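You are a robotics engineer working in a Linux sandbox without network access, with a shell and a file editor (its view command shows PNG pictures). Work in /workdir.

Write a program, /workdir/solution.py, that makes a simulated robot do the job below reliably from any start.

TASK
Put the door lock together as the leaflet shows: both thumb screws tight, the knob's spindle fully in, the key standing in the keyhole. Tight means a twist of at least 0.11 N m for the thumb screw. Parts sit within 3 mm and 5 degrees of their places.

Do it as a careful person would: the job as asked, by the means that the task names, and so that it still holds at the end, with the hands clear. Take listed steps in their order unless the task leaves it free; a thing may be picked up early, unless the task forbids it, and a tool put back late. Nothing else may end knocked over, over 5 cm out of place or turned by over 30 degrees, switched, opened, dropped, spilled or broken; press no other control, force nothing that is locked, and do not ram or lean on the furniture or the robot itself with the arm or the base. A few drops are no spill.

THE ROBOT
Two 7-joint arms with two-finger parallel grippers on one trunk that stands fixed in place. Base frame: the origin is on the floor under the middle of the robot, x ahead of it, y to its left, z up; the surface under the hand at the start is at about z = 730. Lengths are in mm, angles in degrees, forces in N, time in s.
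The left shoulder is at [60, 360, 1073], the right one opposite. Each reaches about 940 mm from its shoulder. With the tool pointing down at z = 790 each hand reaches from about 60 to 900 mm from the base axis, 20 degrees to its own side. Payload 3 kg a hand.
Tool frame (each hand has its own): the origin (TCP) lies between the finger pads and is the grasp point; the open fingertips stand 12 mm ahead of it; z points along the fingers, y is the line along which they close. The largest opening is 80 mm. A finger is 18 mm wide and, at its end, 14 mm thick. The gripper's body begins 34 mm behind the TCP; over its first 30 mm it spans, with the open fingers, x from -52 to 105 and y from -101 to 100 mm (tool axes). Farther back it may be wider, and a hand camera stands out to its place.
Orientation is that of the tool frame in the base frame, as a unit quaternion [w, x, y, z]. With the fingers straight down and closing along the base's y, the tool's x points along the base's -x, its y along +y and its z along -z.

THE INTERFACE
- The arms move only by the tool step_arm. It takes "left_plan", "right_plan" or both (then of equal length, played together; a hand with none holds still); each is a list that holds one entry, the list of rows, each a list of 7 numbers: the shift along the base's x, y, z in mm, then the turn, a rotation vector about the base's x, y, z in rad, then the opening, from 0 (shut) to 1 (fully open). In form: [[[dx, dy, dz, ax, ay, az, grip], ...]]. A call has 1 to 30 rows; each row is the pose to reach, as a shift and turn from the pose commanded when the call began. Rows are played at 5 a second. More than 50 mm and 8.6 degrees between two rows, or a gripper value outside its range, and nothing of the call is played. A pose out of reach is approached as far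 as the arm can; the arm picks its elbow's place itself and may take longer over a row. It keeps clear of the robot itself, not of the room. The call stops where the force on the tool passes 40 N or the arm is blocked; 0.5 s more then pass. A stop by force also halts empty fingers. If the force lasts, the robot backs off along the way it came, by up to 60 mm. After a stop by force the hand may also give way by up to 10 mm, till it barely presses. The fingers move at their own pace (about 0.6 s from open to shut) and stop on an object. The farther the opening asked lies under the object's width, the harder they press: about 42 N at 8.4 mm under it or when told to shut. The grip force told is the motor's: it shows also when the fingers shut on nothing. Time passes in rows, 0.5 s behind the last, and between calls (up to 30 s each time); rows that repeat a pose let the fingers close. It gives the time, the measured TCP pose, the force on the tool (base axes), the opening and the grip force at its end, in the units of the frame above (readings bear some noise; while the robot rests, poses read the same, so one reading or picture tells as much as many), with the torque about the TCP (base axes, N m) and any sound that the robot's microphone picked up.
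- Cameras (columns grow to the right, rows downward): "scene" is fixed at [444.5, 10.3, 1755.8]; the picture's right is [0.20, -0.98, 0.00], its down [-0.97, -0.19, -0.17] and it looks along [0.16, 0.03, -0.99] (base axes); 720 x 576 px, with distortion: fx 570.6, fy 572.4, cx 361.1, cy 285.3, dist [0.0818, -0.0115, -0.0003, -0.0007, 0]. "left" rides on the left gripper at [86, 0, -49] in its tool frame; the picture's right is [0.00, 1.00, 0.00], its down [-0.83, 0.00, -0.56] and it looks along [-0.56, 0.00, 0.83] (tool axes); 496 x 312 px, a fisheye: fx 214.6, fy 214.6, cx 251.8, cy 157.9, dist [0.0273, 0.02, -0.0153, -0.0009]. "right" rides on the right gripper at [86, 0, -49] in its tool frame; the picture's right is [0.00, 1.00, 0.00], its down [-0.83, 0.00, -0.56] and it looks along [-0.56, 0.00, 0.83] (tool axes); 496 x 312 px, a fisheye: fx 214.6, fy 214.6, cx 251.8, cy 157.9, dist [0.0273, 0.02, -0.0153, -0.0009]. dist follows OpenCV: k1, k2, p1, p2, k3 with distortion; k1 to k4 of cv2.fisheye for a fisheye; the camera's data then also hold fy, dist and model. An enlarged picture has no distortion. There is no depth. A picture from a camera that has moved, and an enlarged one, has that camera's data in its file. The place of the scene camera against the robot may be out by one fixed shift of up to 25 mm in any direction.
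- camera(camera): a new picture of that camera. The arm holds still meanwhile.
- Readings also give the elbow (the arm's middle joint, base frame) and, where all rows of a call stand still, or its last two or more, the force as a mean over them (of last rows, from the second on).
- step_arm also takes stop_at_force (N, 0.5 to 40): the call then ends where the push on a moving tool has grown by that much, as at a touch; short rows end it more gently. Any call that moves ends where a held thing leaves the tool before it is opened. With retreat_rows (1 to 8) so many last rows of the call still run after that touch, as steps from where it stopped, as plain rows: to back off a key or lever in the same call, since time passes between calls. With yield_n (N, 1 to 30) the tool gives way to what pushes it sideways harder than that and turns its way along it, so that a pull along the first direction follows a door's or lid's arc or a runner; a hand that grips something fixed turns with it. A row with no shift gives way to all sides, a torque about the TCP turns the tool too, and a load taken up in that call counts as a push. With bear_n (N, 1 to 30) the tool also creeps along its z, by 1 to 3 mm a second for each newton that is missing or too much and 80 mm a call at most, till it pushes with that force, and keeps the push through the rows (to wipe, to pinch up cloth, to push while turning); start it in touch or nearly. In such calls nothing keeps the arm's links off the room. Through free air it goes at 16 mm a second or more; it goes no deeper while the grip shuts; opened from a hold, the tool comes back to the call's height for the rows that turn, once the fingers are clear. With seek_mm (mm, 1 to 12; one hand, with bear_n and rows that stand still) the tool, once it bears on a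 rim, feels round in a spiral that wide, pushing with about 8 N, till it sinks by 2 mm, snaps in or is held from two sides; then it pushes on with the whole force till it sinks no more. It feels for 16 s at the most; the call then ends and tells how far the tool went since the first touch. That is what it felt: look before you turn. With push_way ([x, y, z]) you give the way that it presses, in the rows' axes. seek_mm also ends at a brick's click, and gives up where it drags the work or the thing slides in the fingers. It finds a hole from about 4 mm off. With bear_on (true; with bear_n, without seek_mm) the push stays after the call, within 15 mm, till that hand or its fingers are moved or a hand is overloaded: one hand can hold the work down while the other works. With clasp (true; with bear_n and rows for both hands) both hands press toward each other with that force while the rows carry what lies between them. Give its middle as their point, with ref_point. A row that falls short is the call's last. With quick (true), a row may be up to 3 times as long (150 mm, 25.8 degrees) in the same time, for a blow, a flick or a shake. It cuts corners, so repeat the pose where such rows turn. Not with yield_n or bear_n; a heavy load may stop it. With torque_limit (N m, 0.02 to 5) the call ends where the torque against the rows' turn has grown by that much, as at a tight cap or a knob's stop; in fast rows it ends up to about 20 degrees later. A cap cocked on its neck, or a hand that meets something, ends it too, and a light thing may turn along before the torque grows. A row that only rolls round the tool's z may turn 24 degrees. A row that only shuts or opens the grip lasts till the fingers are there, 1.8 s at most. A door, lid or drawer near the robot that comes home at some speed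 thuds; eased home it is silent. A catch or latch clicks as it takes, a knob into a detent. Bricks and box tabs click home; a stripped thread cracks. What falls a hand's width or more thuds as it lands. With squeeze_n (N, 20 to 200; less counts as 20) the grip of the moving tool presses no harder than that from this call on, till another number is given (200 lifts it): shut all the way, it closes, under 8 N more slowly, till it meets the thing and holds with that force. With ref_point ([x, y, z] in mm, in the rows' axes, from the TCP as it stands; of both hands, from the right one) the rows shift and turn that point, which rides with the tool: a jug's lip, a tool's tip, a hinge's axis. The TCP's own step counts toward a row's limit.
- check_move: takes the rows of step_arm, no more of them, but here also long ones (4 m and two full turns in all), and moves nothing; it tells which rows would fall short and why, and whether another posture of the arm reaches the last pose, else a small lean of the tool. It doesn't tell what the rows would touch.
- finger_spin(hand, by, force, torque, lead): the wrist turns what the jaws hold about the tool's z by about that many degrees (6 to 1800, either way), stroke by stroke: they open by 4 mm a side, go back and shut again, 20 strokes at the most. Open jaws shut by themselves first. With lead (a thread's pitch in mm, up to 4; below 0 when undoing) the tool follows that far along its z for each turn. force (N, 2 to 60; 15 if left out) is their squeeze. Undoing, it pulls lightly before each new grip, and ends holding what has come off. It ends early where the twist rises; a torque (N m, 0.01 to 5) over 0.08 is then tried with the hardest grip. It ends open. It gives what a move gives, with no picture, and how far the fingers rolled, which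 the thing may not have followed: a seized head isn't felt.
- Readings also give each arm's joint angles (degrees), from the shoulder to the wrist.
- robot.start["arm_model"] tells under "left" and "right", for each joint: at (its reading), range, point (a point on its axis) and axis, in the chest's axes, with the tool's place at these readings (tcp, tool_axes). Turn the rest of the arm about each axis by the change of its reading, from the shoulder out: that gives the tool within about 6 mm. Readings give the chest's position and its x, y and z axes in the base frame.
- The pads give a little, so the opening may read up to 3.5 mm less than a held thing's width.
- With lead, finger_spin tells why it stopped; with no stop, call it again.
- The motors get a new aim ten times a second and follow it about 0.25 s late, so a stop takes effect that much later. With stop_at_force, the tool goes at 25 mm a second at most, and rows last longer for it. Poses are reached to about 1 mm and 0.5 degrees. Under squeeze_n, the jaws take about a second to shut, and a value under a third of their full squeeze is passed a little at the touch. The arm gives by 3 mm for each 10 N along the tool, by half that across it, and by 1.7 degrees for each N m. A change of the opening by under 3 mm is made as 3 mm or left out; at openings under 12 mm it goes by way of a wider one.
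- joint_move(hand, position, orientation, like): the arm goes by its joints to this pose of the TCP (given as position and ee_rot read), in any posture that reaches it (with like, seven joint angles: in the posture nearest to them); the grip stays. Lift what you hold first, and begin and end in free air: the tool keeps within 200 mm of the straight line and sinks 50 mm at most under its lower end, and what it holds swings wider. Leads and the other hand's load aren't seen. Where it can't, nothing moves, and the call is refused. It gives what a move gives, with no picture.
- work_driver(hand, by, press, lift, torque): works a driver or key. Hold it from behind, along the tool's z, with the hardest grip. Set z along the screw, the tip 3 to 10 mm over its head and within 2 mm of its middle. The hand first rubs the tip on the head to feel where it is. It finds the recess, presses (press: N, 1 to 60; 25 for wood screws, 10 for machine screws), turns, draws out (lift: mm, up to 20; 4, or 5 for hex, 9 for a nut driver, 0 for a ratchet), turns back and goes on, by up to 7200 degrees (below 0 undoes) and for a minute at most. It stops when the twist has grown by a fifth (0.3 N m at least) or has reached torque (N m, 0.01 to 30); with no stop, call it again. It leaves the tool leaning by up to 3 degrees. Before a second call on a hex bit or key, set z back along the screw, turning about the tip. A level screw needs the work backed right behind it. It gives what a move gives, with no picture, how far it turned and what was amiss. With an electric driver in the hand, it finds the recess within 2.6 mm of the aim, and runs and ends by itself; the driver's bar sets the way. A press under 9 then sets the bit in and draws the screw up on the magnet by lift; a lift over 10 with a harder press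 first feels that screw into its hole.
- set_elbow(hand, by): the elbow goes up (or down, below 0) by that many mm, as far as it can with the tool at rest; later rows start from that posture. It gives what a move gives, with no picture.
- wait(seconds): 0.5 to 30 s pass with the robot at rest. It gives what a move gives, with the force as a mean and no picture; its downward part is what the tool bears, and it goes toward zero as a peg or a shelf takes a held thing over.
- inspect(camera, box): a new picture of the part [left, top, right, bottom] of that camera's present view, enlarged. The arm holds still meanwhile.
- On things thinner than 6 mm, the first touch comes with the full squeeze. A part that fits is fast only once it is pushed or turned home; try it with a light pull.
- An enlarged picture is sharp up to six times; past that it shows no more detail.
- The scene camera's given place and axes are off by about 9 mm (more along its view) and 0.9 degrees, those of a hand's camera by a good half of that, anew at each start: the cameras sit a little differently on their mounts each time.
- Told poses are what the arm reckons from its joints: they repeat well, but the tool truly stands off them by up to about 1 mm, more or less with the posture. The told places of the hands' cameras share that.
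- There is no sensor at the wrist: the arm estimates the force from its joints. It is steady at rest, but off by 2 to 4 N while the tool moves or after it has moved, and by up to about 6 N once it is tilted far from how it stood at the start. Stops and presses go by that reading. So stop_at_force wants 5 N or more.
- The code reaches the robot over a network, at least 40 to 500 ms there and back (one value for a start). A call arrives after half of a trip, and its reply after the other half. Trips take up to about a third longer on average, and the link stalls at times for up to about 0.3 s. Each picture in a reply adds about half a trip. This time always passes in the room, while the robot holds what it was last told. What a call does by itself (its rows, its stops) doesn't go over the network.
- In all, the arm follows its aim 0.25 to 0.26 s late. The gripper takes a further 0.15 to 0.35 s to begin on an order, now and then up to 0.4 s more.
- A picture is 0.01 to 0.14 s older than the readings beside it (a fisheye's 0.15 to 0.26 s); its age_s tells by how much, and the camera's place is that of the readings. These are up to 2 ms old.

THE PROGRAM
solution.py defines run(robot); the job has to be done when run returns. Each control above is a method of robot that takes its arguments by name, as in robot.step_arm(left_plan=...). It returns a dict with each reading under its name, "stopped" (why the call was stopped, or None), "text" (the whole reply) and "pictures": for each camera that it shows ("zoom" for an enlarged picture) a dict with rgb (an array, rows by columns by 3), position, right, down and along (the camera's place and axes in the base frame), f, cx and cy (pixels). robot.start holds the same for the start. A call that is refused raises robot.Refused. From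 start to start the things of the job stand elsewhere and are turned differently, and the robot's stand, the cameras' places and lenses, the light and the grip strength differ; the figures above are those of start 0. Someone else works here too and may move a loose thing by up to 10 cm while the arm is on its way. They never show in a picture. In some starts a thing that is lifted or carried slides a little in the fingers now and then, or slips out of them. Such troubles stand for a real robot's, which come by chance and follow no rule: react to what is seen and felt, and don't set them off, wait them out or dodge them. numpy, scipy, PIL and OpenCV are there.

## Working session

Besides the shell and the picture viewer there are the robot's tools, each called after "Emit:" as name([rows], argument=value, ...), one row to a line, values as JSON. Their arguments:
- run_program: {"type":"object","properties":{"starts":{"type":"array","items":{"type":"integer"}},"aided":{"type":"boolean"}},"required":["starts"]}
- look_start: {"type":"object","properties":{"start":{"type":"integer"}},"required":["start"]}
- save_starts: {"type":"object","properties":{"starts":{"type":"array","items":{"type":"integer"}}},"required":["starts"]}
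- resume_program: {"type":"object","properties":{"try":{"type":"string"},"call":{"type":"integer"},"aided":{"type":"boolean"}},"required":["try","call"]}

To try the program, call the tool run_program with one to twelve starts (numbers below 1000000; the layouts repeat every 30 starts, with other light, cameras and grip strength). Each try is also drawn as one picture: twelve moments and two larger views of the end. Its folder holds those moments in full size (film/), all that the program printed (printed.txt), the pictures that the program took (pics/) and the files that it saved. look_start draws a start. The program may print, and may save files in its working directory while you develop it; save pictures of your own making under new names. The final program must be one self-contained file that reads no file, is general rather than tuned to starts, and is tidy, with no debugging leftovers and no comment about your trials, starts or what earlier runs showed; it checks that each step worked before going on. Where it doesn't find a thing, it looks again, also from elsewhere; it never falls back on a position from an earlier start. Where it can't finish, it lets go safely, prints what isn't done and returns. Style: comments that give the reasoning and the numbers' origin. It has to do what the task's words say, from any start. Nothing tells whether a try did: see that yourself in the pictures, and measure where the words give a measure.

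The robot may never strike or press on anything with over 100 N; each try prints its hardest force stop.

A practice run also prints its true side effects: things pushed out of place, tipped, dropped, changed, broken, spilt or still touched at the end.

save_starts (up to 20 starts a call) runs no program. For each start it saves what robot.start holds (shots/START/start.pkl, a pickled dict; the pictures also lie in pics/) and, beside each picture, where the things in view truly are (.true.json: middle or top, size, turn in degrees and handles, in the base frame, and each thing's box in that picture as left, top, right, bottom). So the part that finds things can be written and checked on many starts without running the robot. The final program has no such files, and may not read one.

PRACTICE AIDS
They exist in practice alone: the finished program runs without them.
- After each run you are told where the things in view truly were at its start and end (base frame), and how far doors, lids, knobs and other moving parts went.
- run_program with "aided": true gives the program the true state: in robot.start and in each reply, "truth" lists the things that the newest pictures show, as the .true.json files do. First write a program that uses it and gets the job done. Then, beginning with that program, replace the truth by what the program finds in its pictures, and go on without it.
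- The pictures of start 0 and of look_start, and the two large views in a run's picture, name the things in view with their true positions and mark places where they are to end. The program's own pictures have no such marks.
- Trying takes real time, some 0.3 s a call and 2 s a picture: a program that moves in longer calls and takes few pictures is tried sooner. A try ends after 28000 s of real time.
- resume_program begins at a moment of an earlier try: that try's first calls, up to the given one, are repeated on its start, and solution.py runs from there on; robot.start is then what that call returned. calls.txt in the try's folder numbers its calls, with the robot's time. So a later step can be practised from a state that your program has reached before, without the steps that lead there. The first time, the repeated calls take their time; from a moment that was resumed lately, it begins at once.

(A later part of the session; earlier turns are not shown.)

```bash
cd /workdir && sed -n 98,132p dev/p2_view.py; cat dev/p3_models.py dev/p4_arm.py
```

```text
            profile = profile + cv2.remap(self.tone, grid, None, cv2.INTER_LINEAR,
                                          borderMode=cv2.BORDER_REPLICATE) / 3
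        slope = np.linalg.norm(profile[:, 2:] - profile[:, :-2], axis=2) / 2
        left, mid, right = slope[:, :-2], slope[:, 1:-1], slope[:, 2:]
        offsets = offsets[2:-2] + 0.5 * (left - right) / np.minimum(left - 2 * mid + right, -1e-6)
        # Grain and wood figure stay under about 0.03 per pixel; real edges saturate the weight.
        sure = np.where((mid >= left) & (mid > right), mid ** 2 / (mid ** 2 + 0.04 ** 2), 0)
        best = np.argmax(sure * np.sqrt(mid) / (1 + (offsets / (0.5 * reach)) ** 2), axis=1)
        rows = np.arange(len(uv))
        return np.clip(offsets[rows, best], -reach, reach), sure[rows, best]

    def response(self, radius):
        """Tolerant edge maps at half size; radius is in pixels of the full picture."""
        radius = min((1, 2, 3, 5, 8), key=lambda step: abs(step - radius / 2))
        if not self.maps:
            self.maps[0] = np.uint8(255 * edge_maps(self.tone, 0.06)).reshape(BINS, 248, 2, 248, 2).max((2, 4))
        if radius not in self.maps:
            self.maps[radius] = tolerant(self.maps[0], radius)
        return self.maps[radius]

    def unexplained(self, others, middle, scale, half):
        """Tolerant maps of the edges that the others do not account for: half cells of scale pixels around middle."""
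        maps = np.uint8(100 * edge_maps(self.tone, 0.06))
        for shape, T in [*others, *self.blockers]:
            _, uv, normal = self.lines(T, *self.samples(shape, T, others, 2.0))
            for (u, v), k in zip(np.rint(uv).astype(int), direction_bin(normal)):
                maps[np.arange(k - 2, k + 3) % BINS, v - 3:v + 4, u - 3:u + 4] = 0
        warp = np.c_[scale * np.eye(2), middle - scale * half]
        maps = np.array([cv2.warpAffine(m, warp, (2 * half + 1,) * 2, flags=cv2.INTER_LINEAR | cv2.WARP_INVERSE_MAP)
                         for m in tolerant(maps, round(scale))])
        return np.uint8(np.maximum(maps - 0.3 * np.roll(maps, BINS // 2, 0), 0))


class Fit:
    """A measured pose. support is the share of the expected edges that the pictures show."""
# ----------------------------------------------------------------------------
# The lock's parts, as measured in close pictures (to about 0.1 mm). Each has
# its origin on its underside and its axes along the case's when it is in place.
# ----------------------------------------------------------------------------

FLOOR, RIM = 2.7, 20.5  # top of the case's floor and of its walls
PIVOT, SPRING_PIN, HUB, KEYHOLE = (-18, -13), (12, 12), (-36.05, 15.05), (8, -33)
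BOSSES = (60.1, 10.55), (-60.1, -37.05)
GUIDE_PINS = (-8, 16.6), (-15, 34.5), (-15, 47.7), (-33.5, 31.6), (-58.7, 41.1)


def stadium(r, x, y0, y1):
    a = np.linspace(0, np.pi, 9)
    return np.r_[np.c_[x + r * np.cos(a), y1 + r * np.sin(a)], np.c_[x - r * np.cos(a), y0 - r * np.sin(a)]]


def keyhole(x, y):
    a = np.linspace(-2.55, 2.55, 13)
    return np.r_[np.c_[x - 3.8 * np.sin(a), y + 3.8 * np.cos(a)], [(x - 2.1, y - 13.2), (x + 2.1, y - 13.2)]]


CASE = Shape(grey=[
    prism([(76, -55), (76, -27.7), (73.2, -27.7), (73.2, -52.2), (-73.2, -52.2), (-73.2, 52.2), (73.2, 52.2),
           (73.2, 45.8), (76, 45.8), (76, 55), (-76, 55), (-76, -55)], 0, RIM),
    box(73.2, 76, 1.7, 22.4, 0, RIM), box(-74, 76, -53, 53, 0, FLOOR),
    *(lathe([(5.5, FLOOR), (5.5, 20.35)], *at, bore=2.5) for at in BOSSES),
    *(lathe([(2.6, FLOOR), (2.6, 21.25), (1.6, 24.25)], *at, n=14) for at in (PIVOT, SPRING_PIN)),
    *(lathe([(2, FLOOR), (2, 10.8), (1, 13.8)], *at, n=14) for at in GUIDE_PINS),
    lathe([(11.8, FLOOR), (11.8, 6.15)], *HUB, bore=9.55, n=24),
    lathe([(5.35, FLOOR), (5.35, 5.75)], *KEYHOLE, bore=3.7)])

DEAD_BOLT = Shape(
    brass=[box(22.2, 60, -13.7, 13.7, 0, 14.8), box(38, 44.1, -18, -13.7, 0, 11.9)],
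    grey=[prism(rect(-58, 22.2, -10, 10), 0, 2.85, rect(-49.4, -32, -3.3, 3.3)),
          lathe([(2.4, 2.85), (2.4, 11.55), (1.4, 14.55)], n=14)])

LEVER = Shape(brass=[prism(
    [(-6.9, 5.9), (30.3, 10.9), (60, 10.9), (60, -10.9), (36, -10.9), (24, -4.9), (12.2, -7.4), (-6.9, -4.9)],
    0, 2.85, circle(3.2, n=16),
    [(42.5, -3.35), (50.5, -3.35), (50.5, -6.6), (55.25, -6.6), (55.25, 6.6), (50.5, 6.6), (50.5, 3.35), (42.5, 3.35)])])

LATCH_BOLT = Shape(
    brass=[placed(pose(roll=90), prism([(0, 0), (36.2, 0), (36.2, 2.3), (25.1, 14.4), (0, 14.4)], -11, 11)),
           box(14.9, 19.8, -14.9, -11, 0, 11.5)],
    grey=[prism([(-108, 10.9), (-108, -6.7), (-101.3, -6.7), (-101.3, 3.3), (0, 3.3), (0, 10.9)], 0, 8.6)])

FOLLOWER = Shape(brass=[
    prism(circle(8.9, n=24), 0, 16.7, rect(-4.67, 4.67, -4.67, 4.67)),
    placed(pose(yaw=23.2), prism(np.r_[stadium(2.5, 0, 0, 18.3)[:9], [(-2.5, 7.9), (2.5, 7.9)]], 4.25, 10))])

SPRING = Shape(grey=[
    wire([(5.1 * math.cos(a), 5.1 * math.sin(a), 1.7 + 0.393 * a) for a in np.linspace(0, 10 * math.pi, 66)], 1.1),
    wire([(-1.9, -5.3, 2.05), (-24.05, 0.7, 2.05)], 0.87), wire([(5.6, 3.03, 3.1), (37.8, 16.14, 3.1)], 0.87)])

COVER = Shape(
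    brass=[prism(rect(-73, 73, -51.9, 51.9), 3, 3.05, rect(-72.25, 72.25, -51.15, 51.15)),
           lathe([(16.1, 3), (16.1, 3.7), (13, 5.27), (12.6, 5.3), (12.6, 11.4), (11.6, 13.8)], *HUB, bore=6.4, n=24),
           prism(stadium(7.5, 8, -43, -32.1), 3, 3.25, keyhole(*KEYHOLE))],
    grey=[prism(rect(-75.8, 75.8, -54.8, 54.8), 0, 3, *(circle(3.25, *at, 14) for at in (PIVOT, SPRING_PIN)),
                *(circle(3, *at, 14) for at in BOSSES))])

SCREW = Shape(brass=[lathe([(1.5, 0), (2.25, 1), (2.25, 9)], n=14), lathe([(5.6, 9), (8.05, 11), (8.05, 18.55), (7.07, 20)])])

SPINDLE = Shape(grey=[box(-3.8, 3.8, -3.8, 3.8, 0, 27.8)])
KNOB = Shape(
    brass=[lathe([(11, 27.9), (11, 30.9), (8.9, 32.9), (8.9, 41.9), (18.3, 46.4), (22.7, 53.4), (23, 58.5),
                  (21, 64.8), (15, 70.4), (7, 73), (2, 73.6)], n=24)],
    grey=[box(-3.8, 3.8, -3.8, 3.8, 0, 27.9)])

KEY = Shape(grey=[
    lathe([(2.3, 0), (2.97, 0.7), (2.97, 41.4), (4.7, 43.4), (2.97, 45.45), (2.97, 50.5)], n=14),
    box(-1.36, 1.36, -11.95, -2.5, 5.5, 15.25),
    placed(pose(z=62.3, pitch=90), prism(circle(13.25), -2, 2, circle(8.2)))])

# What else stands on the table.
LEVER_HOLDER = Shape(wood=[box(-85, 85, -45, 45, 0, 8), *(box(x - 4, x + 4, -33, 30, 8, 20) for x in (-55, 0, 55))])
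COVER_HOLDER = Shape(wood=[box(-60, 60, -40, 40, 0, 6), *(box(x - 4, x + 4, -35, 35, 6, 18) for x in (-45, 45))])
SCREW_HOLDER = Shape(wood=[prism(rect(-100, 100, -30, 30), 0, 36, circle(6.5, 75), keyhole(15, 0))])
# Kept free about the case: the palm swings 105 mm around each screw that it turns.
WORKPLACE = Shape(grey=[lathe([(112, 0), (112, 9)], *at) for at in (*BOSSES, (0, 0))])
SOMETHING = Shape(grey=[lathe([(45, 0), (45, 25)])])  # felt, but not seen
LEAFLET = Shape(grey=[placed(pose(roll=90), prism([(0, 0), (193, 0), (96, 265)], -210, 210))])


# ----------------------------------------------------------------------------
# The arms.
# ----------------------------------------------------------------------------

DOWN = pose(pitch=180)  # fingers down, the camera on the robot's side
OPEN, TIP = 80.0, 12.0  # the widest opening; how far the fingertips stand ahead of the TCP
# The finger at +y as its own camera sees it, from the pad's face: pad, tip and shank.
FINGER = [loft([(rect(-8.85, 8.85, 0, 9.5), -5.05), (rect(-7.9, 7.9, 0, 9.75), 10.95)]),
          loft([(rect(-8.85, 8.85, 9.5, 14.45), -5.05), (rect(-7.9, 7.9, 9.75, 14.65), 10.95)]),
          loft([(rect(-10.8, 10.8, 17.2, 25.1), -22.1), (rect(-8.35, 8.35, 7.05, 15.85), -5.05)])]
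# What a finger hides, with a millimetre to spare.
FINGER_SHADE = Shape(grey=[loft([(rect(-12, 12, 10, 27), -40), (rect(-12, 12, 10, 27), -22),
                                 (rect(-10, 10, 4, 17), -6.2)]), box(-9.7, 9.7, -0.3, 15.5, -6.2, 11.8)])
PALM_SOLID = box(-15, 15, -100, 100, -45, -34.1)
PALM = Shape(grey=[PALM_SOLID])


def cloud(spacing, *levels):
    """Points throughout the solid through these (x0, x1, y0, y1, z) levels."""
    points = []
    for a, b in zip(levels, levels[1:]):
        for x0, x1, y0, y1, z in np.linspace(a, b, int(abs(a[4] - b[4]) / spacing / 2) + 2):
            x, y = np.meshgrid(*(np.linspace(lo, hi, int((hi - lo) / spacing) + 2) for lo, hi in ((x0, x1), (y0, y1))))
            points.append(np.c_[x.ravel(), y.ravel(), np.full(x.size, z)])
    return np.vstack(points)


# For keeping clear of things: a finger, and the palm, plug, camera and wrist behind it.
FINGER_POINTS = cloud(2.4, (-9, 9, 0, 14.6, TIP), (-9, 9, 0, 15.9, -5), (-11, 11, 12, 26, -22))
HAND_POINTS = np.vstack([cloud(9, (-16, 16, -104, 104, -34), (-32, 32, -104, 104, -70), (-32, 32, -104, 104, -100)),
                         cloud(9, (-54, -30, -22, 22, -42), (-54, -30, -22, 22, -88)),
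                         cloud(9, (73, 116, -18, 18, -47), (30, 116, -18, 18, -88)),
                         cloud(18, (-50, 50, -50, 50, -100), (-70, 70, -70, 70, -170), (-70, 70, -70, 70, -260))])


class Trouble(Exception):
    """A step did not go as planned."""


class Stuck(Exception):
    """The job cannot go on."""


def hand_at(point, heading, lean=0.0):
    """Fingers down at that point, turned to heading; a lean about the closing line lifts the camera's side."""
    return pose(*point, heading, 180 + lean)


def raised(T, by):
    return pose(z=by) @ T


def finger_poses(width):
    return pose(y=width / 2), pose(yaw=180) @ pose(y=width / 2)


def finger_points(width):
    return np.vstack([apply(T, FINGER_POINTS) for T in finger_poses(width)])


def lean_and_heading(T):
    """A tool's orientation as a turn about the vertical followed by the shortest tilt (a rotation vector)."""
    axis = np.cross([0, 0, -1], T[:3, 2])
    tilt = axis / (norm(axis) + 1e-12) * (180 - tilt_of(T))
    return tilt, yaw_of(nudge(np.r_[0, 0, 0, -tilt]) @ T @ DOWN)


class Arm:
    def __init__(self, robot, name):
        self.robot, self.name, self.side = robot, name, 1 if name == "left" else -1
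        self.lens = robot.start["pictures"][name]
        model = robot.start["arm_model"][name]
        self.shoulder = np.add(robot.start["chest position"], model["point"][0])
        self.roll_middle = -self.side * abs(np.mean(model["range"][6]))
        self.mounting = np.eye(4)  # the camera's true place against the told one
        self.wood = None  # the table's hues in this camera
        self.bias = np.zeros(3)  # from the told TCP to the one that the pictures tell, which is steadier
        self.opening = OPEN  # as asked; width is what the fingers read
        self.load, self.hold = None, None  # the thing in the fingers, and its pose in the tool frame
        self.gripped = 0.0  # the width at which they took it
        self.read(robot.start)

    def read(self, reply):
        w, x, y, z = reply[self.name + "_ee_rot"]
        self.T = pose(*(reply[self.name + "_position"] + self.bias))
        self.T[:3, :3] = Rotation.from_quat([x, y, z, w]).as_matrix()
        self.width = reply[self.name + "_grip_width"]
        self.force = np.array(reply[self.name + "_contact_force"], float)
        self.reply = reply
        if self.load:
            self.load.T = self.T @ self.hold

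    def call(self, control, **arguments):
        try:
            self.read(getattr(self.robot, control)(**arguments))
        except self.robot.Refused as refusal:
            raise Trouble(f"the robot refused a move ({refusal})") from None

    def grab(self, thing, hold):
        self.load, self.hold, self.gripped = thing, hold, self.width

    def holds(self):
        """Empty fingers go on to shut."""
        return self.load is not None and self.width > max(0.15, self.gripped - 6)

    def roll(self, T):
        """How far from the middle of its range the last joint stands for that pose."""
        azimuth = math.degrees(math.atan2(*(T[:3, 3] - self.shoulder)[1::-1]))
        return wrap(lean_and_heading(T)[1] - azimuth - self.roll_middle), azimuth

    def spare(self, T):
        """By how many mm or degrees the pose is within reach. By the arm's model, the wrist lies
        207 mm behind the TCP and 88 mm beside the tool's axis, at most 719 mm from the shoulder."""
        offset = T[:3, 3] - 207 * T[:3, 2] - self.shoulder
        along = offset @ T[:3, 2]
        return min(719 - math.hypot(norm(offset - along * T[:3, 2]) - 88, along), 156 - abs(self.roll(T)[0]))

    def within_reach(self, T):
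        """T, drawn toward the shoulder by up to 60 mm if it lies too far out."""
        inward = (self.shoulder - T[:3, 3])[:2]
        options = (pose(*by * inward / norm(inward)) @ T for by in range(0, 61, 2))
        return next((option for option in options if self.spare(option) > 0), T)

    def outline(self):
        """Points of the hand and of its load, in the tool frame."""
        points = [HAND_POINTS, finger_points(self.width)[::3], finger_points(max(self.width, self.opening))[::3]]
        return np.vstack(points + ([apply(self.hold, self.load.kind.skin)] if self.load else []))

    def between(self, A, B, step=45.0):
        """Poses from A (left out) to B, at most step mm apart, turning the way that the last joint can."""
        (tilt_a, heading), (tilt_b, _) = lean_and_heading(A), lean_and_heading(B)
        turn = sum(self.roll(B)) - sum(self.roll(A))
        # A row may turn 8.6 degrees for its 50 mm; the first and last rows are halves, to ease in and out.
        length = max(norm(B[:3, 3] - A[:3, 3]), 5.6 * (abs(turn) + norm(tilt_b - tilt_a)))
        count = max(1, math.ceil(length / step))
        shares = np.r_[np.arange(0.5, count) / count, 1] if count > 1 else [1]
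        return [nudge(np.r_[A[:3, 3] + s * (B[:3, 3] - A[:3, 3]), tilt_a + s * (tilt_b - tilt_a)])
                @ hand_at((0, 0, 0), heading + s * turn) for s in shares]

    def play(self, poses, **options):
        """Runs through the poses; tells why it stopped early, if it did."""
        origin, poses = self.T, list(poses)
        while poses:
            rows = []
            while poses and len(rows) < 30 and not (rows and norm(rows[-1][3:6]) > 2.8):
                last = poses.pop(0)
                turn = Rotation.from_matrix(last[:3, :3] @ origin[:3, :3].T).as_rotvec()
                rows.append([float(v) for v in (*(last[:3, 3] - origin[:3, 3]), *turn, self.opening / OPEN)])
            self.call("step_arm", **{self.name + "_plan": [rows]}, **options)
            if self.reply["stopped"]:
                return self.reply["stopped"]
            origin = last
        return None

    def line(self, *goals, step=45.0):
        """Poses straight from goal to goal, with a row of rest at each, so that no corner is cut."""
        poses, start = [], self.T
        for goal in goals:
            if gap(start, goal, FINGER_POINTS[::50]) > 0.3:
                poses += self.between(start, goal, step) + [goal]
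                start = goal
        return poses

    def go(self, *goals, step=45.0, **options):
        return self.play(self.line(*goals, step=step), **options)

    def follow(self, poses):
        """As play, where nothing should be in the way."""
        stopped = self.play(poses)
        if stopped or (poses and gap(self.T, poses[-1], FINGER_POINTS) > 4):
            raise Trouble(f"the {self.name} hand did not get where it was sent ({stopped})")

    def reach(self, *goals, step=45.0):
        self.follow(self.line(*goals, step=step))

    def open_to(self, width):
        self.opening = min(width, OPEN)
        self.play([self.T] * 2)

    def window(self, middle, half):
        """An enlarged picture, given by its middle and half its width on the plane 1 ahead of the camera."""
        along = np.linspace(-0.8, 0.8, 5)
        sides = np.array([np.c_[np.full(5, end), along][:, ::order] for end in (-1, 1) for order in (1, -1)])
        rays = middle + half * sides
        radius = np.linalg.norm(rays, axis=2, keepdims=True) + 1e-9
        angle, lens = np.arctan(radius), self.lens
        bent = angle * (1 + sum(k * angle ** (2 * n + 2) for n, k in enumerate(lens["dist"])))
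        uv = np.clip(rays / radius * bent * [lens["f"], lens["fy"]] + [lens["cx"], lens["cy"]], 0, lens["rgb"].shape[1::-1])
        # The fisheye bends the square's sides; the box to ask for is the one that lies inside them.
        box = [uv[0, :, 0].max(), uv[1, :, 1].max(), uv[2, :, 0].min(), uv[3, :, 1].min()]
        view = View(self.robot.inspect(camera=self.name, box=[int(round(v)) for v in box])["pictures"]["zoom"], self)
        self.bias += 0.3 * (view.tool[:3, 3] - self.T[:3, 3])
        self.T = view.tool
        view.blockers = [(PALM, self.T), *((FINGER_SHADE, self.T @ T) for T in finger_poses(self.width))]
        if self.load:
            self.load.T = self.T @ self.hold
        return view

    def look(self, points, widest=0.46):
        """Enlarged pictures of these points of the room: as many as it takes to keep them fine.
        Under a half width of 0.19 a picture gets no sharper."""
        local = apply(inv(self.T @ MOUNT @ self.mounting), points)
        rays = np.clip(local[:, :2] / np.maximum(local[:, 2:], 10), (-1.5, -0.85), (1.5, 0.85))
        low, size = rays.min(0) - 0.03, np.ptp(rays, axis=0) + 0.06
        counts = np.ceil(size / (2 * widest))
        tiles, shares = np.unique((rays - low) // (size / counts), axis=0, return_counts=True)
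        return [self.window(np.clip(low + (tile + 0.5) * size / counts, (-1.2, -0.7), (1.2, 0.7)), max(*size / counts / 2, 0.19))
                for tile in tiles[shares > 0.04 * len(rays)]]

    def own_view(self, view):
        """The view with the tool frame for its room."""
        own = copy.copy(view)
        own.told, own.blockers = MOUNT, [(shape, inv(view.tool) @ T) for shape, T in view.blockers]
        return own
```

```bash
cd /workdir && cat dev/p5_plan.py
```

```text
# ----------------------------------------------------------------------------
# Planning: where the hand has room, and how each part can be taken.
# ----------------------------------------------------------------------------


class Grasp:
    """A tool pose in the part's frame, the width that it closes on, and how much it is disliked."""

    def __init__(self, T, width, cost=0.0):
        self.T, self.width, self.cost, self.leans = T, width, cost, tilt_of(T) < 175


# Leaning gains reach. Over a table, the plug limits it to about 42 degrees, the camera to 27 the other way.
LEANS = 0, 15, 30, 42, -15, -27


def pinches(spots, headings, leans=LEANS):
    """Grasps at spots (x, y, height of the fingertips, width, cost) for headings (degrees, cost)."""
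    grasps = []
    for (x, y, tips, width, cost), (heading, extra), lean in itertools.product(spots, headings, leans):
        pad = hand_at((0, 0, 0), heading, lean) @ pose(z=-5)
        height = tips + TIP * math.cos(math.radians(lean)) + 9 * abs(math.sin(math.radians(lean)))
        grasps.append(Grasp(hand_at((x + pad[0, 3], y + pad[1, 3], height), heading, lean), width,
                            cost + extra + (lean != 0) * 3 + abs(lean) / 10))
    return grasps


class Kind:
    """A sort of thing. keys are the points that have to meet their places when it goes in,
    drops the heights over its seat at which it may be let go, turns the yaws that leave it the same.
    axis is where the upright cylinder stands by which it is held: the pads' grooves pull that straight.
    spans are the stretches that can lie between the pads when it has fallen over: (from, to, width,
    the axis along which they close, or None for any way across). lies tells, for a thing that cannot
    stand on the table, which of its directions may point up there."""

    def __init__(self, name, shape, grasps=(), keys=((0, 0, 0),), drops=(0,), turns=(0,), axis=None, spans=(), lies=None):
        self.name, self.shape, self.keys, self.drops, self.turns = name, shape, np.array(keys, float), drops, turns
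        self.axis, self.spans, self.lies = axis, spans, lies
        self.grasps = sorted(grasps, key=lambda grasp: grasp.cost)
        count = np.int32(np.linalg.norm(shape.edges[:, 1] - shape.edges[:, 0], axis=1) / 4) + 2
        skin = np.vstack([np.linspace(a, b, n) for (a, b), n in zip(shape.edges, count)])
        self.skin = skin[np.unique(np.rint(skin / 2), axis=0, return_index=True)[1]]


ALONG = (0, 0), (180, 1)  # closing across a long part, best with the camera over its tail
ACROSS = (90, 0), (-90, 0)
AROUND = [(heading, 0) for heading in range(0, 360, 15)]
KINDS = {kind.name: kind for kind in [
    Kind("case", CASE, pinches([(x, y, 7, 2.8, abs(x) / 20) for x in (0, 20, -20) for y in (-53.6, 53.6)],
                               [(0, 0), (180, 0)]), keys=CASE.points[::40]),
    # In the case only the bolts' noses can be reached; their heads serve for setting them elsewhere.
    Kind("dead bolt", DEAD_BOLT, pinches([(58.5, 0, 2, 27.4, 0), (60, 0, 2, 27.4, 1), (27, 0, 4.5, 27.4, 2),
                                          (-15, 0, 1.2, 20, 9)], ALONG) + pinches([(41.1, 0, 4.5, 37.8, 6)], ACROSS),
         keys=[(-46, 0, 0), (46, 0, 0)],
         spans=[((23, 0, 7.4), (59, 0, 7.4), 27.4, 1), ((24, 0, 7.4), (58, 0, 7.4), 14.8, 2)]),
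    Kind("lever", LEVER, pinches([(47, 0, -1.2, 21.8, 0), (52, 0, -1.2, 21.8, 1), (47, 0, 0.9, 21.8, 6)], ALONG),
         keys=[(0, 0, 0), (46, 0, 0)], drops=(0.5, 2.5), spans=[((37, 0, 1.4), (59, 0, 1.4), 21.8, 1)]),
    Kind("latch bolt", LATCH_BOLT, pinches([(34.5, 0, 1.5, 22, 0), (36, 0, 1.5, 22, 2), (4, 0, 2, 22, 2),
                                            (-40, 7.1, 1.5, 7.6, 5)], ALONG), keys=[(-67, 7, 0), (22, 0, 0)],
         spans=[((1, 0, 6), (30, 0, 6), 22, 1), ((1, 0, 7.2), (24, 0, 7.2), 14.4, 2),
                ((-40, 7.1, 4.3), (-5, 7.1, 4.3), 7.6, 1), ((-40, 7.1, 4.3), (-5, 7.1, 4.3), 8.6, 2)]),
    Kind("follower", FOLLOWER, pinches([(0, 0, 5, 17.8, 0), (0, 0, 9.8, 17.8, 1), (0, 0, 12.3, 17.8, 2)], AROUND),
         keys=[(0, -3, 0), (0, 3, 0)], drops=(0, 1.5), axis=(0, 0), spans=[((0, 0, 0.5), (0, 0, 16.2), 17.8, None)]),
    Kind("spring", SPRING, pinches([(0, 0, 5, 12.3, 0), (0, 0, 7.5, 12.3, 1), (0, 0, 9.5, 12.3, 2)], AROUND),
         keys=[(-4, 0, 0), (4, 0, 0)], drops=(0.5, 2, 4), axis=(0, 0), spans=[((0, 0, 2), (0, 0, 14), 12.3, None)]),
    # The rose is 39 mm from the cover's middle; closing along that line (at 67 degrees) bears the weight best.
    Kind("cover", COVER, pinches([(*HUB, 6.3, 25.2, 0)], [(67 + turn + off, off ** 2 / 100 + extra) for turn, extra in ((180, 0), (0, 1))
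                                                          for off in range(-40, 41, 10)]),
         keys=[(*at, 0) for at in (*BOSSES, PIVOT, SPRING_PIN)], axis=HUB),
    Kind("thumb screw", SCREW, pinches([(0, 0, 11, 16.1, 0)], AROUND, [0]), drops=(0, 1.5, 3), turns=range(0, 360, 30),
         axis=(0, 0), spans=[((0, 0, 11), (0, 0, 18.5), 16.1, None)], lies=np.c_[circle(0.87), np.full(20, 0.5)]),
    Kind("knob", KNOB, [Grasp(hand_at((0, 0, 57), heading, lean) @ pose(z=-3.3), 46.2, (lean != 0) * 3 + abs(lean) / 10)
                        for heading, _ in AROUND for lean in (0, 15, 30, 42, -15, -25, -32, -40)],
         keys=[(-2, 0, 0), (2, 0, 0)], turns=range(0, 360, 90), spans=[((0, 0, 53), (0, 0, 60), 46.2, None)]),
    Kind("key", KEY, pinches([(0, 0, 53, 4, 0)], ACROSS), keys=[(0, 0, 0), (0, -8, 5)], drops=(0, 2, 4),
         spans=[((0, 0, 20), (0, 0, 40), 6, None)], lies=[(1, 0, 0), (-1, 0, 0)]),
    Kind("lever holder", LEVER_HOLDER), Kind("cover holder", COVER_HOLDER), Kind("screw holder", SCREW_HOLDER),
    Kind("leaflet", LEAFLET), Kind("workplace", WORKPLACE), Kind("something", SOMETHING)]}
LOOSE = "dead bolt", "latch bolt", "follower", "spring", "cover", "knob"  # parts that may be set aside


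class Thing:
    def __init__(self, name, T):
        self.name, self.kind, self.shape, self.T = name, KINDS[name], KINDS[name].shape, T
        self.seat = None  # its pose in the case's frame, once it is in
        self.cell = 0.5 if self.shape.radius < 100 else 2.0
        self.mapped, self.first, self.maps = None, None, {}

    @property
    def middle(self):
        return apply(self.T, self.shape.middle)

    @property
    def points(self):
        return apply(self.T, self.kind.skin)

    def depth(self, points, margin):
        """How far the points would have to rise to pass over this thing grown sideways by margin."""
        if self.mapped is not self.T and (self.mapped is None or gap(self.mapped, self.T, self.kind.skin) > 0.2):
            self.first, heights, _ = self.shape.relief(self.T, self.cell, border=22)
            self.mapped, self.maps = self.T, {0: heights}
        if margin not in self.maps:
            disc = cv2.getStructuringElement(cv2.MORPH_ELLIPSE, (2 * math.ceil(margin / self.cell) + 1,) * 2)
            self.maps[margin] = cv2.dilate(self.maps[0], disc)
        heights = self.maps[margin]
        i, j = (np.rint(points[:, :2] / self.cell).astype(int) - self.first).T
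        over = (i >= 0) & (j >= 0) & (i < heights.shape[1]) & (j < heights.shape[0])
        return (heights[j[over], i[over]] - points[over, 2]).max(initial=-1e3)


class Move:
    """One arm takes a thing by a grasp, opened to opening, and lets go of it at goal (drop mm above it)."""

    def __init__(self, cost, arm, grasp, opening, goal=None, drop=0):
        self.cost, self.arm, self.grasp, self.opening, self.goal, self.drop = cost, arm, grasp, opening, goal, drop


class Bench:
    """The table and what is known to be on it."""

    def __init__(self, arms, table):
        self.arms, self.table, self.things = arms, table, []
        self.outline = None  # of the table top
        self.reserved = None  # room in which nothing is to be set down

    def all(self, name):
        return [thing for thing in self.things if thing.name == name]

    def near(self, points, within, skip=()):
        low, high = points[:, :2].min(0), points[:, :2].max(0)
        return [thing for thing in self.things if thing not in skip and
                norm(thing.middle[:2] - np.clip(thing.middle[:2], low, high)) < thing.shape.radius + within]

    def depth(self, points, margin, skip=()):
        """How far the points would have to rise to clear the table and, by margin, all things but skip."""
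        return max([self.table - points[:, 2].min()] +
                   [thing.depth(points, margin) for thing in self.near(points, margin, skip)])

    def inset(self, points):
        """How far the points lie inside the table's edge."""
        hull = cv2.convexHull(np.float32(points[:, :2]))[:, 0]
        return min(cv2.pointPolygonTest(self.outline, (float(x), float(y)), True) for x, y in hull)

    def room(self, T, width, skip, gaps):
        """(cost, opening) for a hand that comes straight down to T around skip, or None if there is no room.
        gaps are the spaces beside each pad to try; tight ones go with small margins and cost more."""
        if tilt_of(T) < 94:
            return None
        body = apply(T, HAND_POINTS)
        for cost, side, margin in zip((0, 1.5, 4), gaps, (4, 2, 1)):
            if (self.depth(apply(T, finger_points(width + 2 * side)), margin, skip) < -0.75
                    and self.depth(body, 2 + 3 * margin, skip) < -1 - margin):
                return cost, width + 2 * side
        return None

    @staticmethod
    def strain(arm, T):
        """The cost of working near the end of the reach (infinite beyond it)."""
        spare = min(arm.spare(T), arm.spare(raised(T, 40)))
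        return max(0.0, 15 - spare) / 2 if spare > 1 else math.inf

    def usable(self, thing):
        """The grasps whose fingers meet the thing, as it lies, at the meant faces only."""
        return [grasp for grasp in thing.kind.grasps if tilt_of(thing.T @ grasp.T) >= 130 and thing.depth(
            apply(thing.T @ grasp.T, np.r_[finger_points(grasp.width + 2.6), HAND_POINTS]), 0) < 0]

    def improvised(self, thing):
        """Grasps for a thing that lies anyhow: from above around one of its spans, as deep as the fingers get."""
        grasps, axes = [], thing.T[:3, :3]
        for a, b, width, across in thing.kind.spans:
            span, length = apply(thing.T, np.linspace(a, b, 20)), norm(np.subtract(b, a))
            level = np.cross(axes[:, 2], [0, 0, 1])
            lines = ([axes[:, across]] if across else [level / norm(level)] if norm(level) > 0.3
                     else circle(1, n=12)[:6] @ axes[:, :2].T)
            lines = [sign * line for line in lines for sign in (1, -1) if abs(line[2]) < 0.4]
            for (x, y, z), lean, shift in itertools.product(lines, LEANS, range(-12, 13, 4)):
                T = (pose(*span.mean(0), math.degrees(math.atan2(-x, y)), 0, math.degrees(math.asin(z)))
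                     @ pose(shift, pitch=180 + lean) @ pose(z=-3))
                fingers, body = apply(T, np.r_[finger_points(width + 2.6), finger_points(width + 4)]), apply(T, HAND_POINTS)
                T = raised(T, max(0, thing.depth(np.r_[fingers, body], 0) + 0.3,
                                  self.depth(fingers, 1, [thing]) + 0.8, self.depth(body, 5, [thing]) + 2.1))
                local = apply(inv(T), span)
                held = length * np.mean((np.abs(local[:, 0]) < 8) & (np.abs(local[:, 2] - 3.2) < 8.2))
                if held > 3.5:
                    grasps.append(Grasp(inv(thing.T) @ T, width, 4 + abs(lean) / 20 + 8 * max(0, 1 - held / min(length, 12))))
        return grasps

    def takes(self, thing):
        """Ways to take a thing where it lies, the best first."""
        moves = []
        for grasps in (self.usable, self.improvised):
            for grasp in grasps(thing):
                strains = [self.strain(arm, thing.T @ grasp.T) for arm in self.arms]
                room = min(strains) < math.inf and self.room(thing.T @ grasp.T, grasp.width, [thing], (4.5, 3, 2))
                if room:
                    moves += [Move(grasp.cost + room[0] + strain, arm, grasp, room[1])
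                              for arm, strain in zip(self.arms, strains) if strain < math.inf]
            if moves and tilt_of(thing.T) < 8:
                break
        return sorted(moves, key=lambda move: move.cost)

    def release(self, arm, thing, grasp, goal, drops, gone=()):
        """(cost, drop) of letting go of thing at goal, or None."""
        options = []
        for drop in drops:
            T = raised(goal, drop) @ grasp.T
            strain = self.strain(arm, T)
            room = strain < math.inf and self.room(T, grasp.width, [thing, *gone], (1.5, 1.2, 1))
            if room:
                options.append((strain + room[0] + 0.6 * drop, drop))
        return min(options, default=None)

    def cheapest(self, thing, takes, goals, drops, gone=()):
        """The best Move that ends at one of the goals, or None."""
        best = None
        for take in takes:
            for goal in goals:
                if best and take.cost >= best.cost:
                    return best
                release = self.release(take.arm, thing, take.grasp, goal, drops, gone)
                if release and (not best or take.cost + release[0] < best.cost):
                    best = Move(take.cost + release[0], take.arm, take.grasp, take.opening, goal, release[1])
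        return best

    def free_places(self, thing, rest, around):
        """Poses of thing, lying as rest says, with 12 mm of bare table about it; those near around first."""
        lying = pose(*-apply(rest, thing.shape.middle)[:2]) @ rest
        low, high = self.outline.reshape(-1, 2).min(0), self.outline.reshape(-1, 2).max(0)
        spots = np.mgrid[low[0]:high[0]:30, low[1]:high[1]:30].reshape(2, -1).T
        for x, y in spots[np.argsort(np.linalg.norm(spots - around[:2], axis=1))]:
            centre = np.array([[x, y, self.table + 1]])
            if self.inset(centre) > 25 and self.depth(centre, 20, [thing]) < 0 and min(
                    norm((centre[0] - arm.shoulder)[:2]) for arm in self.arms) < 830:
                for yaw in range(0, 360, 45):
                    T = pose(x, y, self.table, yaw) @ lying
                    points = apply(raised(T, 1), thing.kind.skin)
                    shadow = points * [1, 1, 0] + [0, 0, self.table + 1]
                    if (self.inset(points) > 15 and self.depth(shadow, 12, [thing]) < 0
                            and not self.covers(thing, T) and not (self.reserved and self.reserved.depth(shadow, 0) > 0)):
                        yield T

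    def covers(self, thing, T, others=None):
        """Whether the outline of thing at T goes around the middle of another."""
        hull = cv2.convexHull(np.float32(apply(T, thing.kind.skin)[:, :2]))
        return any(cv2.pointPolygonTest(hull, tuple(map(float, other.middle[:2])), False) > 0
                   for other in others or self.things if other is not thing)

    def detour(self, thing, takes, around, onward=lambda T: 0, rest=np.eye(4)):
        """The best Move to a free place on the table. onward(T) tells the cost of going on from there."""
        best, found = None, 0
        for T in itertools.islice(self.free_places(thing, rest, around), 400):
            later = onward(T) + norm(T[:2, 3] - around[:2]) / 100
            if later < (best.cost if best else math.inf):
                move = self.cheapest(thing, takes[:16], [T], (0.5, 2.5))
                if move and (not best or move.cost + later < best.cost):
                    best, move.cost = move, move.cost + later
            found += best is not None
            if found > 40:
                break
        return best

    def clearing(self, thing):
        """A spot near by that has free table all around it and lies well within an arm's reach."""
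        spots = np.mgrid[500:900:20, -500:500:20].reshape(2, -1).T
        free = cdist(spots, np.vstack([other.points[::3, :2] for other in self.things if other is not thing])).min(1)
        free = np.minimum(free, [1.5 * self.inset(spot[None]) for spot in spots])
        far = cdist(spots, [arm.shoulder[:2] for arm in self.arms]).min(1)
        cost = np.maximum(130 - free, 0) + np.maximum(far - 620, 0) / 2 + np.linalg.norm(spots - thing.middle[:2], axis=1) / 15
        return spots[cost.argmin()]

    def righting(self, thing, takes, ups=None):
        """The Move that turns a thing as far toward its proper lie (one of ups pointing up) as the hand's room
        over the table allows. Let go there, it tips the rest of the way, or into a lie that is nearer to it."""
        ups = next(np.array(given) for given in (ups, thing.kind.lies, [(0, 0, 1)]) if given is not None)
        lean, roll = np.radians(np.mgrid[-60:85:3, -60:61:4].reshape(2, -1))
        skyward = np.c_[np.sin(lean) * np.cos(roll), np.sin(roll), -np.cos(lean) * np.cos(roll)]  # in the tool frame
        body, options = (HAND_POINTS @ skyward.T).min(0), []
        for take in takes:
            lowest = (apply(inv(take.grasp.T), thing.shape.points) @ skyward.T).min(0)
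            fingers = (finger_points(take.grasp.width + 3)[::2] @ skyward.T).min(0)
            own = skyward @ take.grasp.T[:3, :3].T
            miss = np.degrees(np.arccos(np.clip((own @ ups.T).max(1), -1, 1))) + 4 * skyward[:, 2]
            miss[(fingers < lowest) | (body < lowest + 3) | (skyward[:, 2] > -0.1)] = np.inf
            options.append((miss.min() + take.cost, take, own[miss.argmin()]))
        around = self.clearing(thing)
        moves = (self.detour(thing, [take], around, rest=thing.shape.resting(up))
                 for _, take, up in sorted(options, key=lambda option: option[0])[:6])
        return next((move for move in moves if move), None)

    def route(self, thing, seats):
        """(move, whether it ends at one of the seats): the way there, or else to a place for a better hold."""
        kind, takes = thing.kind, self.takes(thing)
        if kind.lies is not None:
            direct = self.cheapest(thing, takes, seats, kind.drops)
            return direct or self.righting(thing, takes), bool(direct)
        grasps = [grasp for grasp in kind.grasps if not (grasp.leans and kind.axis)]
        direct = self.cheapest(thing, [take for take in takes if not (take.grasp.leans and kind.axis)], seats, kind.drops)
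        if direct and direct.cost < 9:
            return direct, True
        endings = []
        for grasp, arm in itertools.product(grasps, self.arms):
            ending = len(endings) < 24 and self.cheapest(thing, [Move(grasp.cost, arm, grasp, 0)], seats, thing.kind.drops)
            endings += [ending] if ending else []
        endings.sort(key=lambda ending: ending.cost)

        def onward(T):
            least = math.inf
            for ending in endings:
                cost = ending.cost + self.strain(ending.arm, T @ ending.grasp.T)
                room = cost < least and self.room(T @ ending.grasp.T, ending.grasp.width, [thing], (4.5, 3, 2))
                least = min(least, cost + room[0]) if room else least
            return least

        if not endings or not takes:
            return direct, True
        detour = tilt_of(thing.T) < 80 and self.detour(thing, takes, (thing.middle + seats[0][:3, 3]) / 2, onward)
        if direct and not (detour and detour.cost - takes[0].cost + 5 < direct.cost):
            return direct, True
        return detour or self.righting(thing, takes), False

    def workplace(self, case):
        """(pose, loose things in the way) for the case: in both arms' reach, with room for the hand about it."""
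        floor = cloud(12, (-80, 104, -59, 66, 1), (-80, 104, -59, 66, 1.1))  # the case, and fingers at the noses
        grips = np.array([(*at, 30) for at in (*BOSSES, HUB, KEYHOLE, (87, -13), (87, 34))])
        others = [thing for thing in self.things if thing is not case and thing.seat is None]
        # The palm passes 48 mm over the table and reaches 116 mm from the TCP.
        tall = [(thing, thing.points[thing.points[:, 2] > self.table + 48][::3, :2]) for thing in others]
        places = [case.T] + [pose(x, y, self.table, yaw) for x in range(540, 740, 12)
                             for y in range(-180, 181, 15) for yaw in range(0, 360, 30)]
        ranked = []
        for T in places:
            spare = min(798 - np.linalg.norm(apply(T, grips)[:, :2] - arm.shoulder[:2], axis=1).max() for arm in self.arms)
            if spare > 0:
                ranked.append((max(0, 30 - spare) / 3 + (T is not case.T) * (4 + norm(T[:2, 3] - case.T[:2, 3]) / 100), T))
        best, takes = (math.inf, None, []), self.takes(case)[:10]
        for cost, T in sorted(ranked, key=lambda entry: entry[0]):
            if cost >= best[0]:
                break
            cost += max(0, 20 - self.inset(apply(T, floor[:, :] * [0.95, 0.9, 1]))) ** 2 / 20
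            apart = {thing: cdist(apply(T, grips)[:, :2], top).min(1) for thing, top in tall if len(top)}
            cramped = {thing: max(0, 135 - d.min()) / 4 if d[:2].min() > 112 else math.inf for thing, d in apart.items()}
            cost += sum(value for thing, value in cramped.items() if thing.name != "knob")
            if cost < best[0]:
                blocking = [thing for thing in self.near(apply(T, floor), 10, [case])
                            if thing in others and thing.depth(apply(T, floor), 8) > 0]
                blocking += [thing for thing, value in cramped.items() if thing.name == "knob" and value > 3]
                cost += sum(8 if thing.name in LOOSE else math.inf for thing in set(blocking))
                if cost < best[0] and (T is case.T or self.cheapest(case, takes, [T], [0], blocking)):
                    best = cost, T, list(dict.fromkeys(blocking))
        return best[1:]
```

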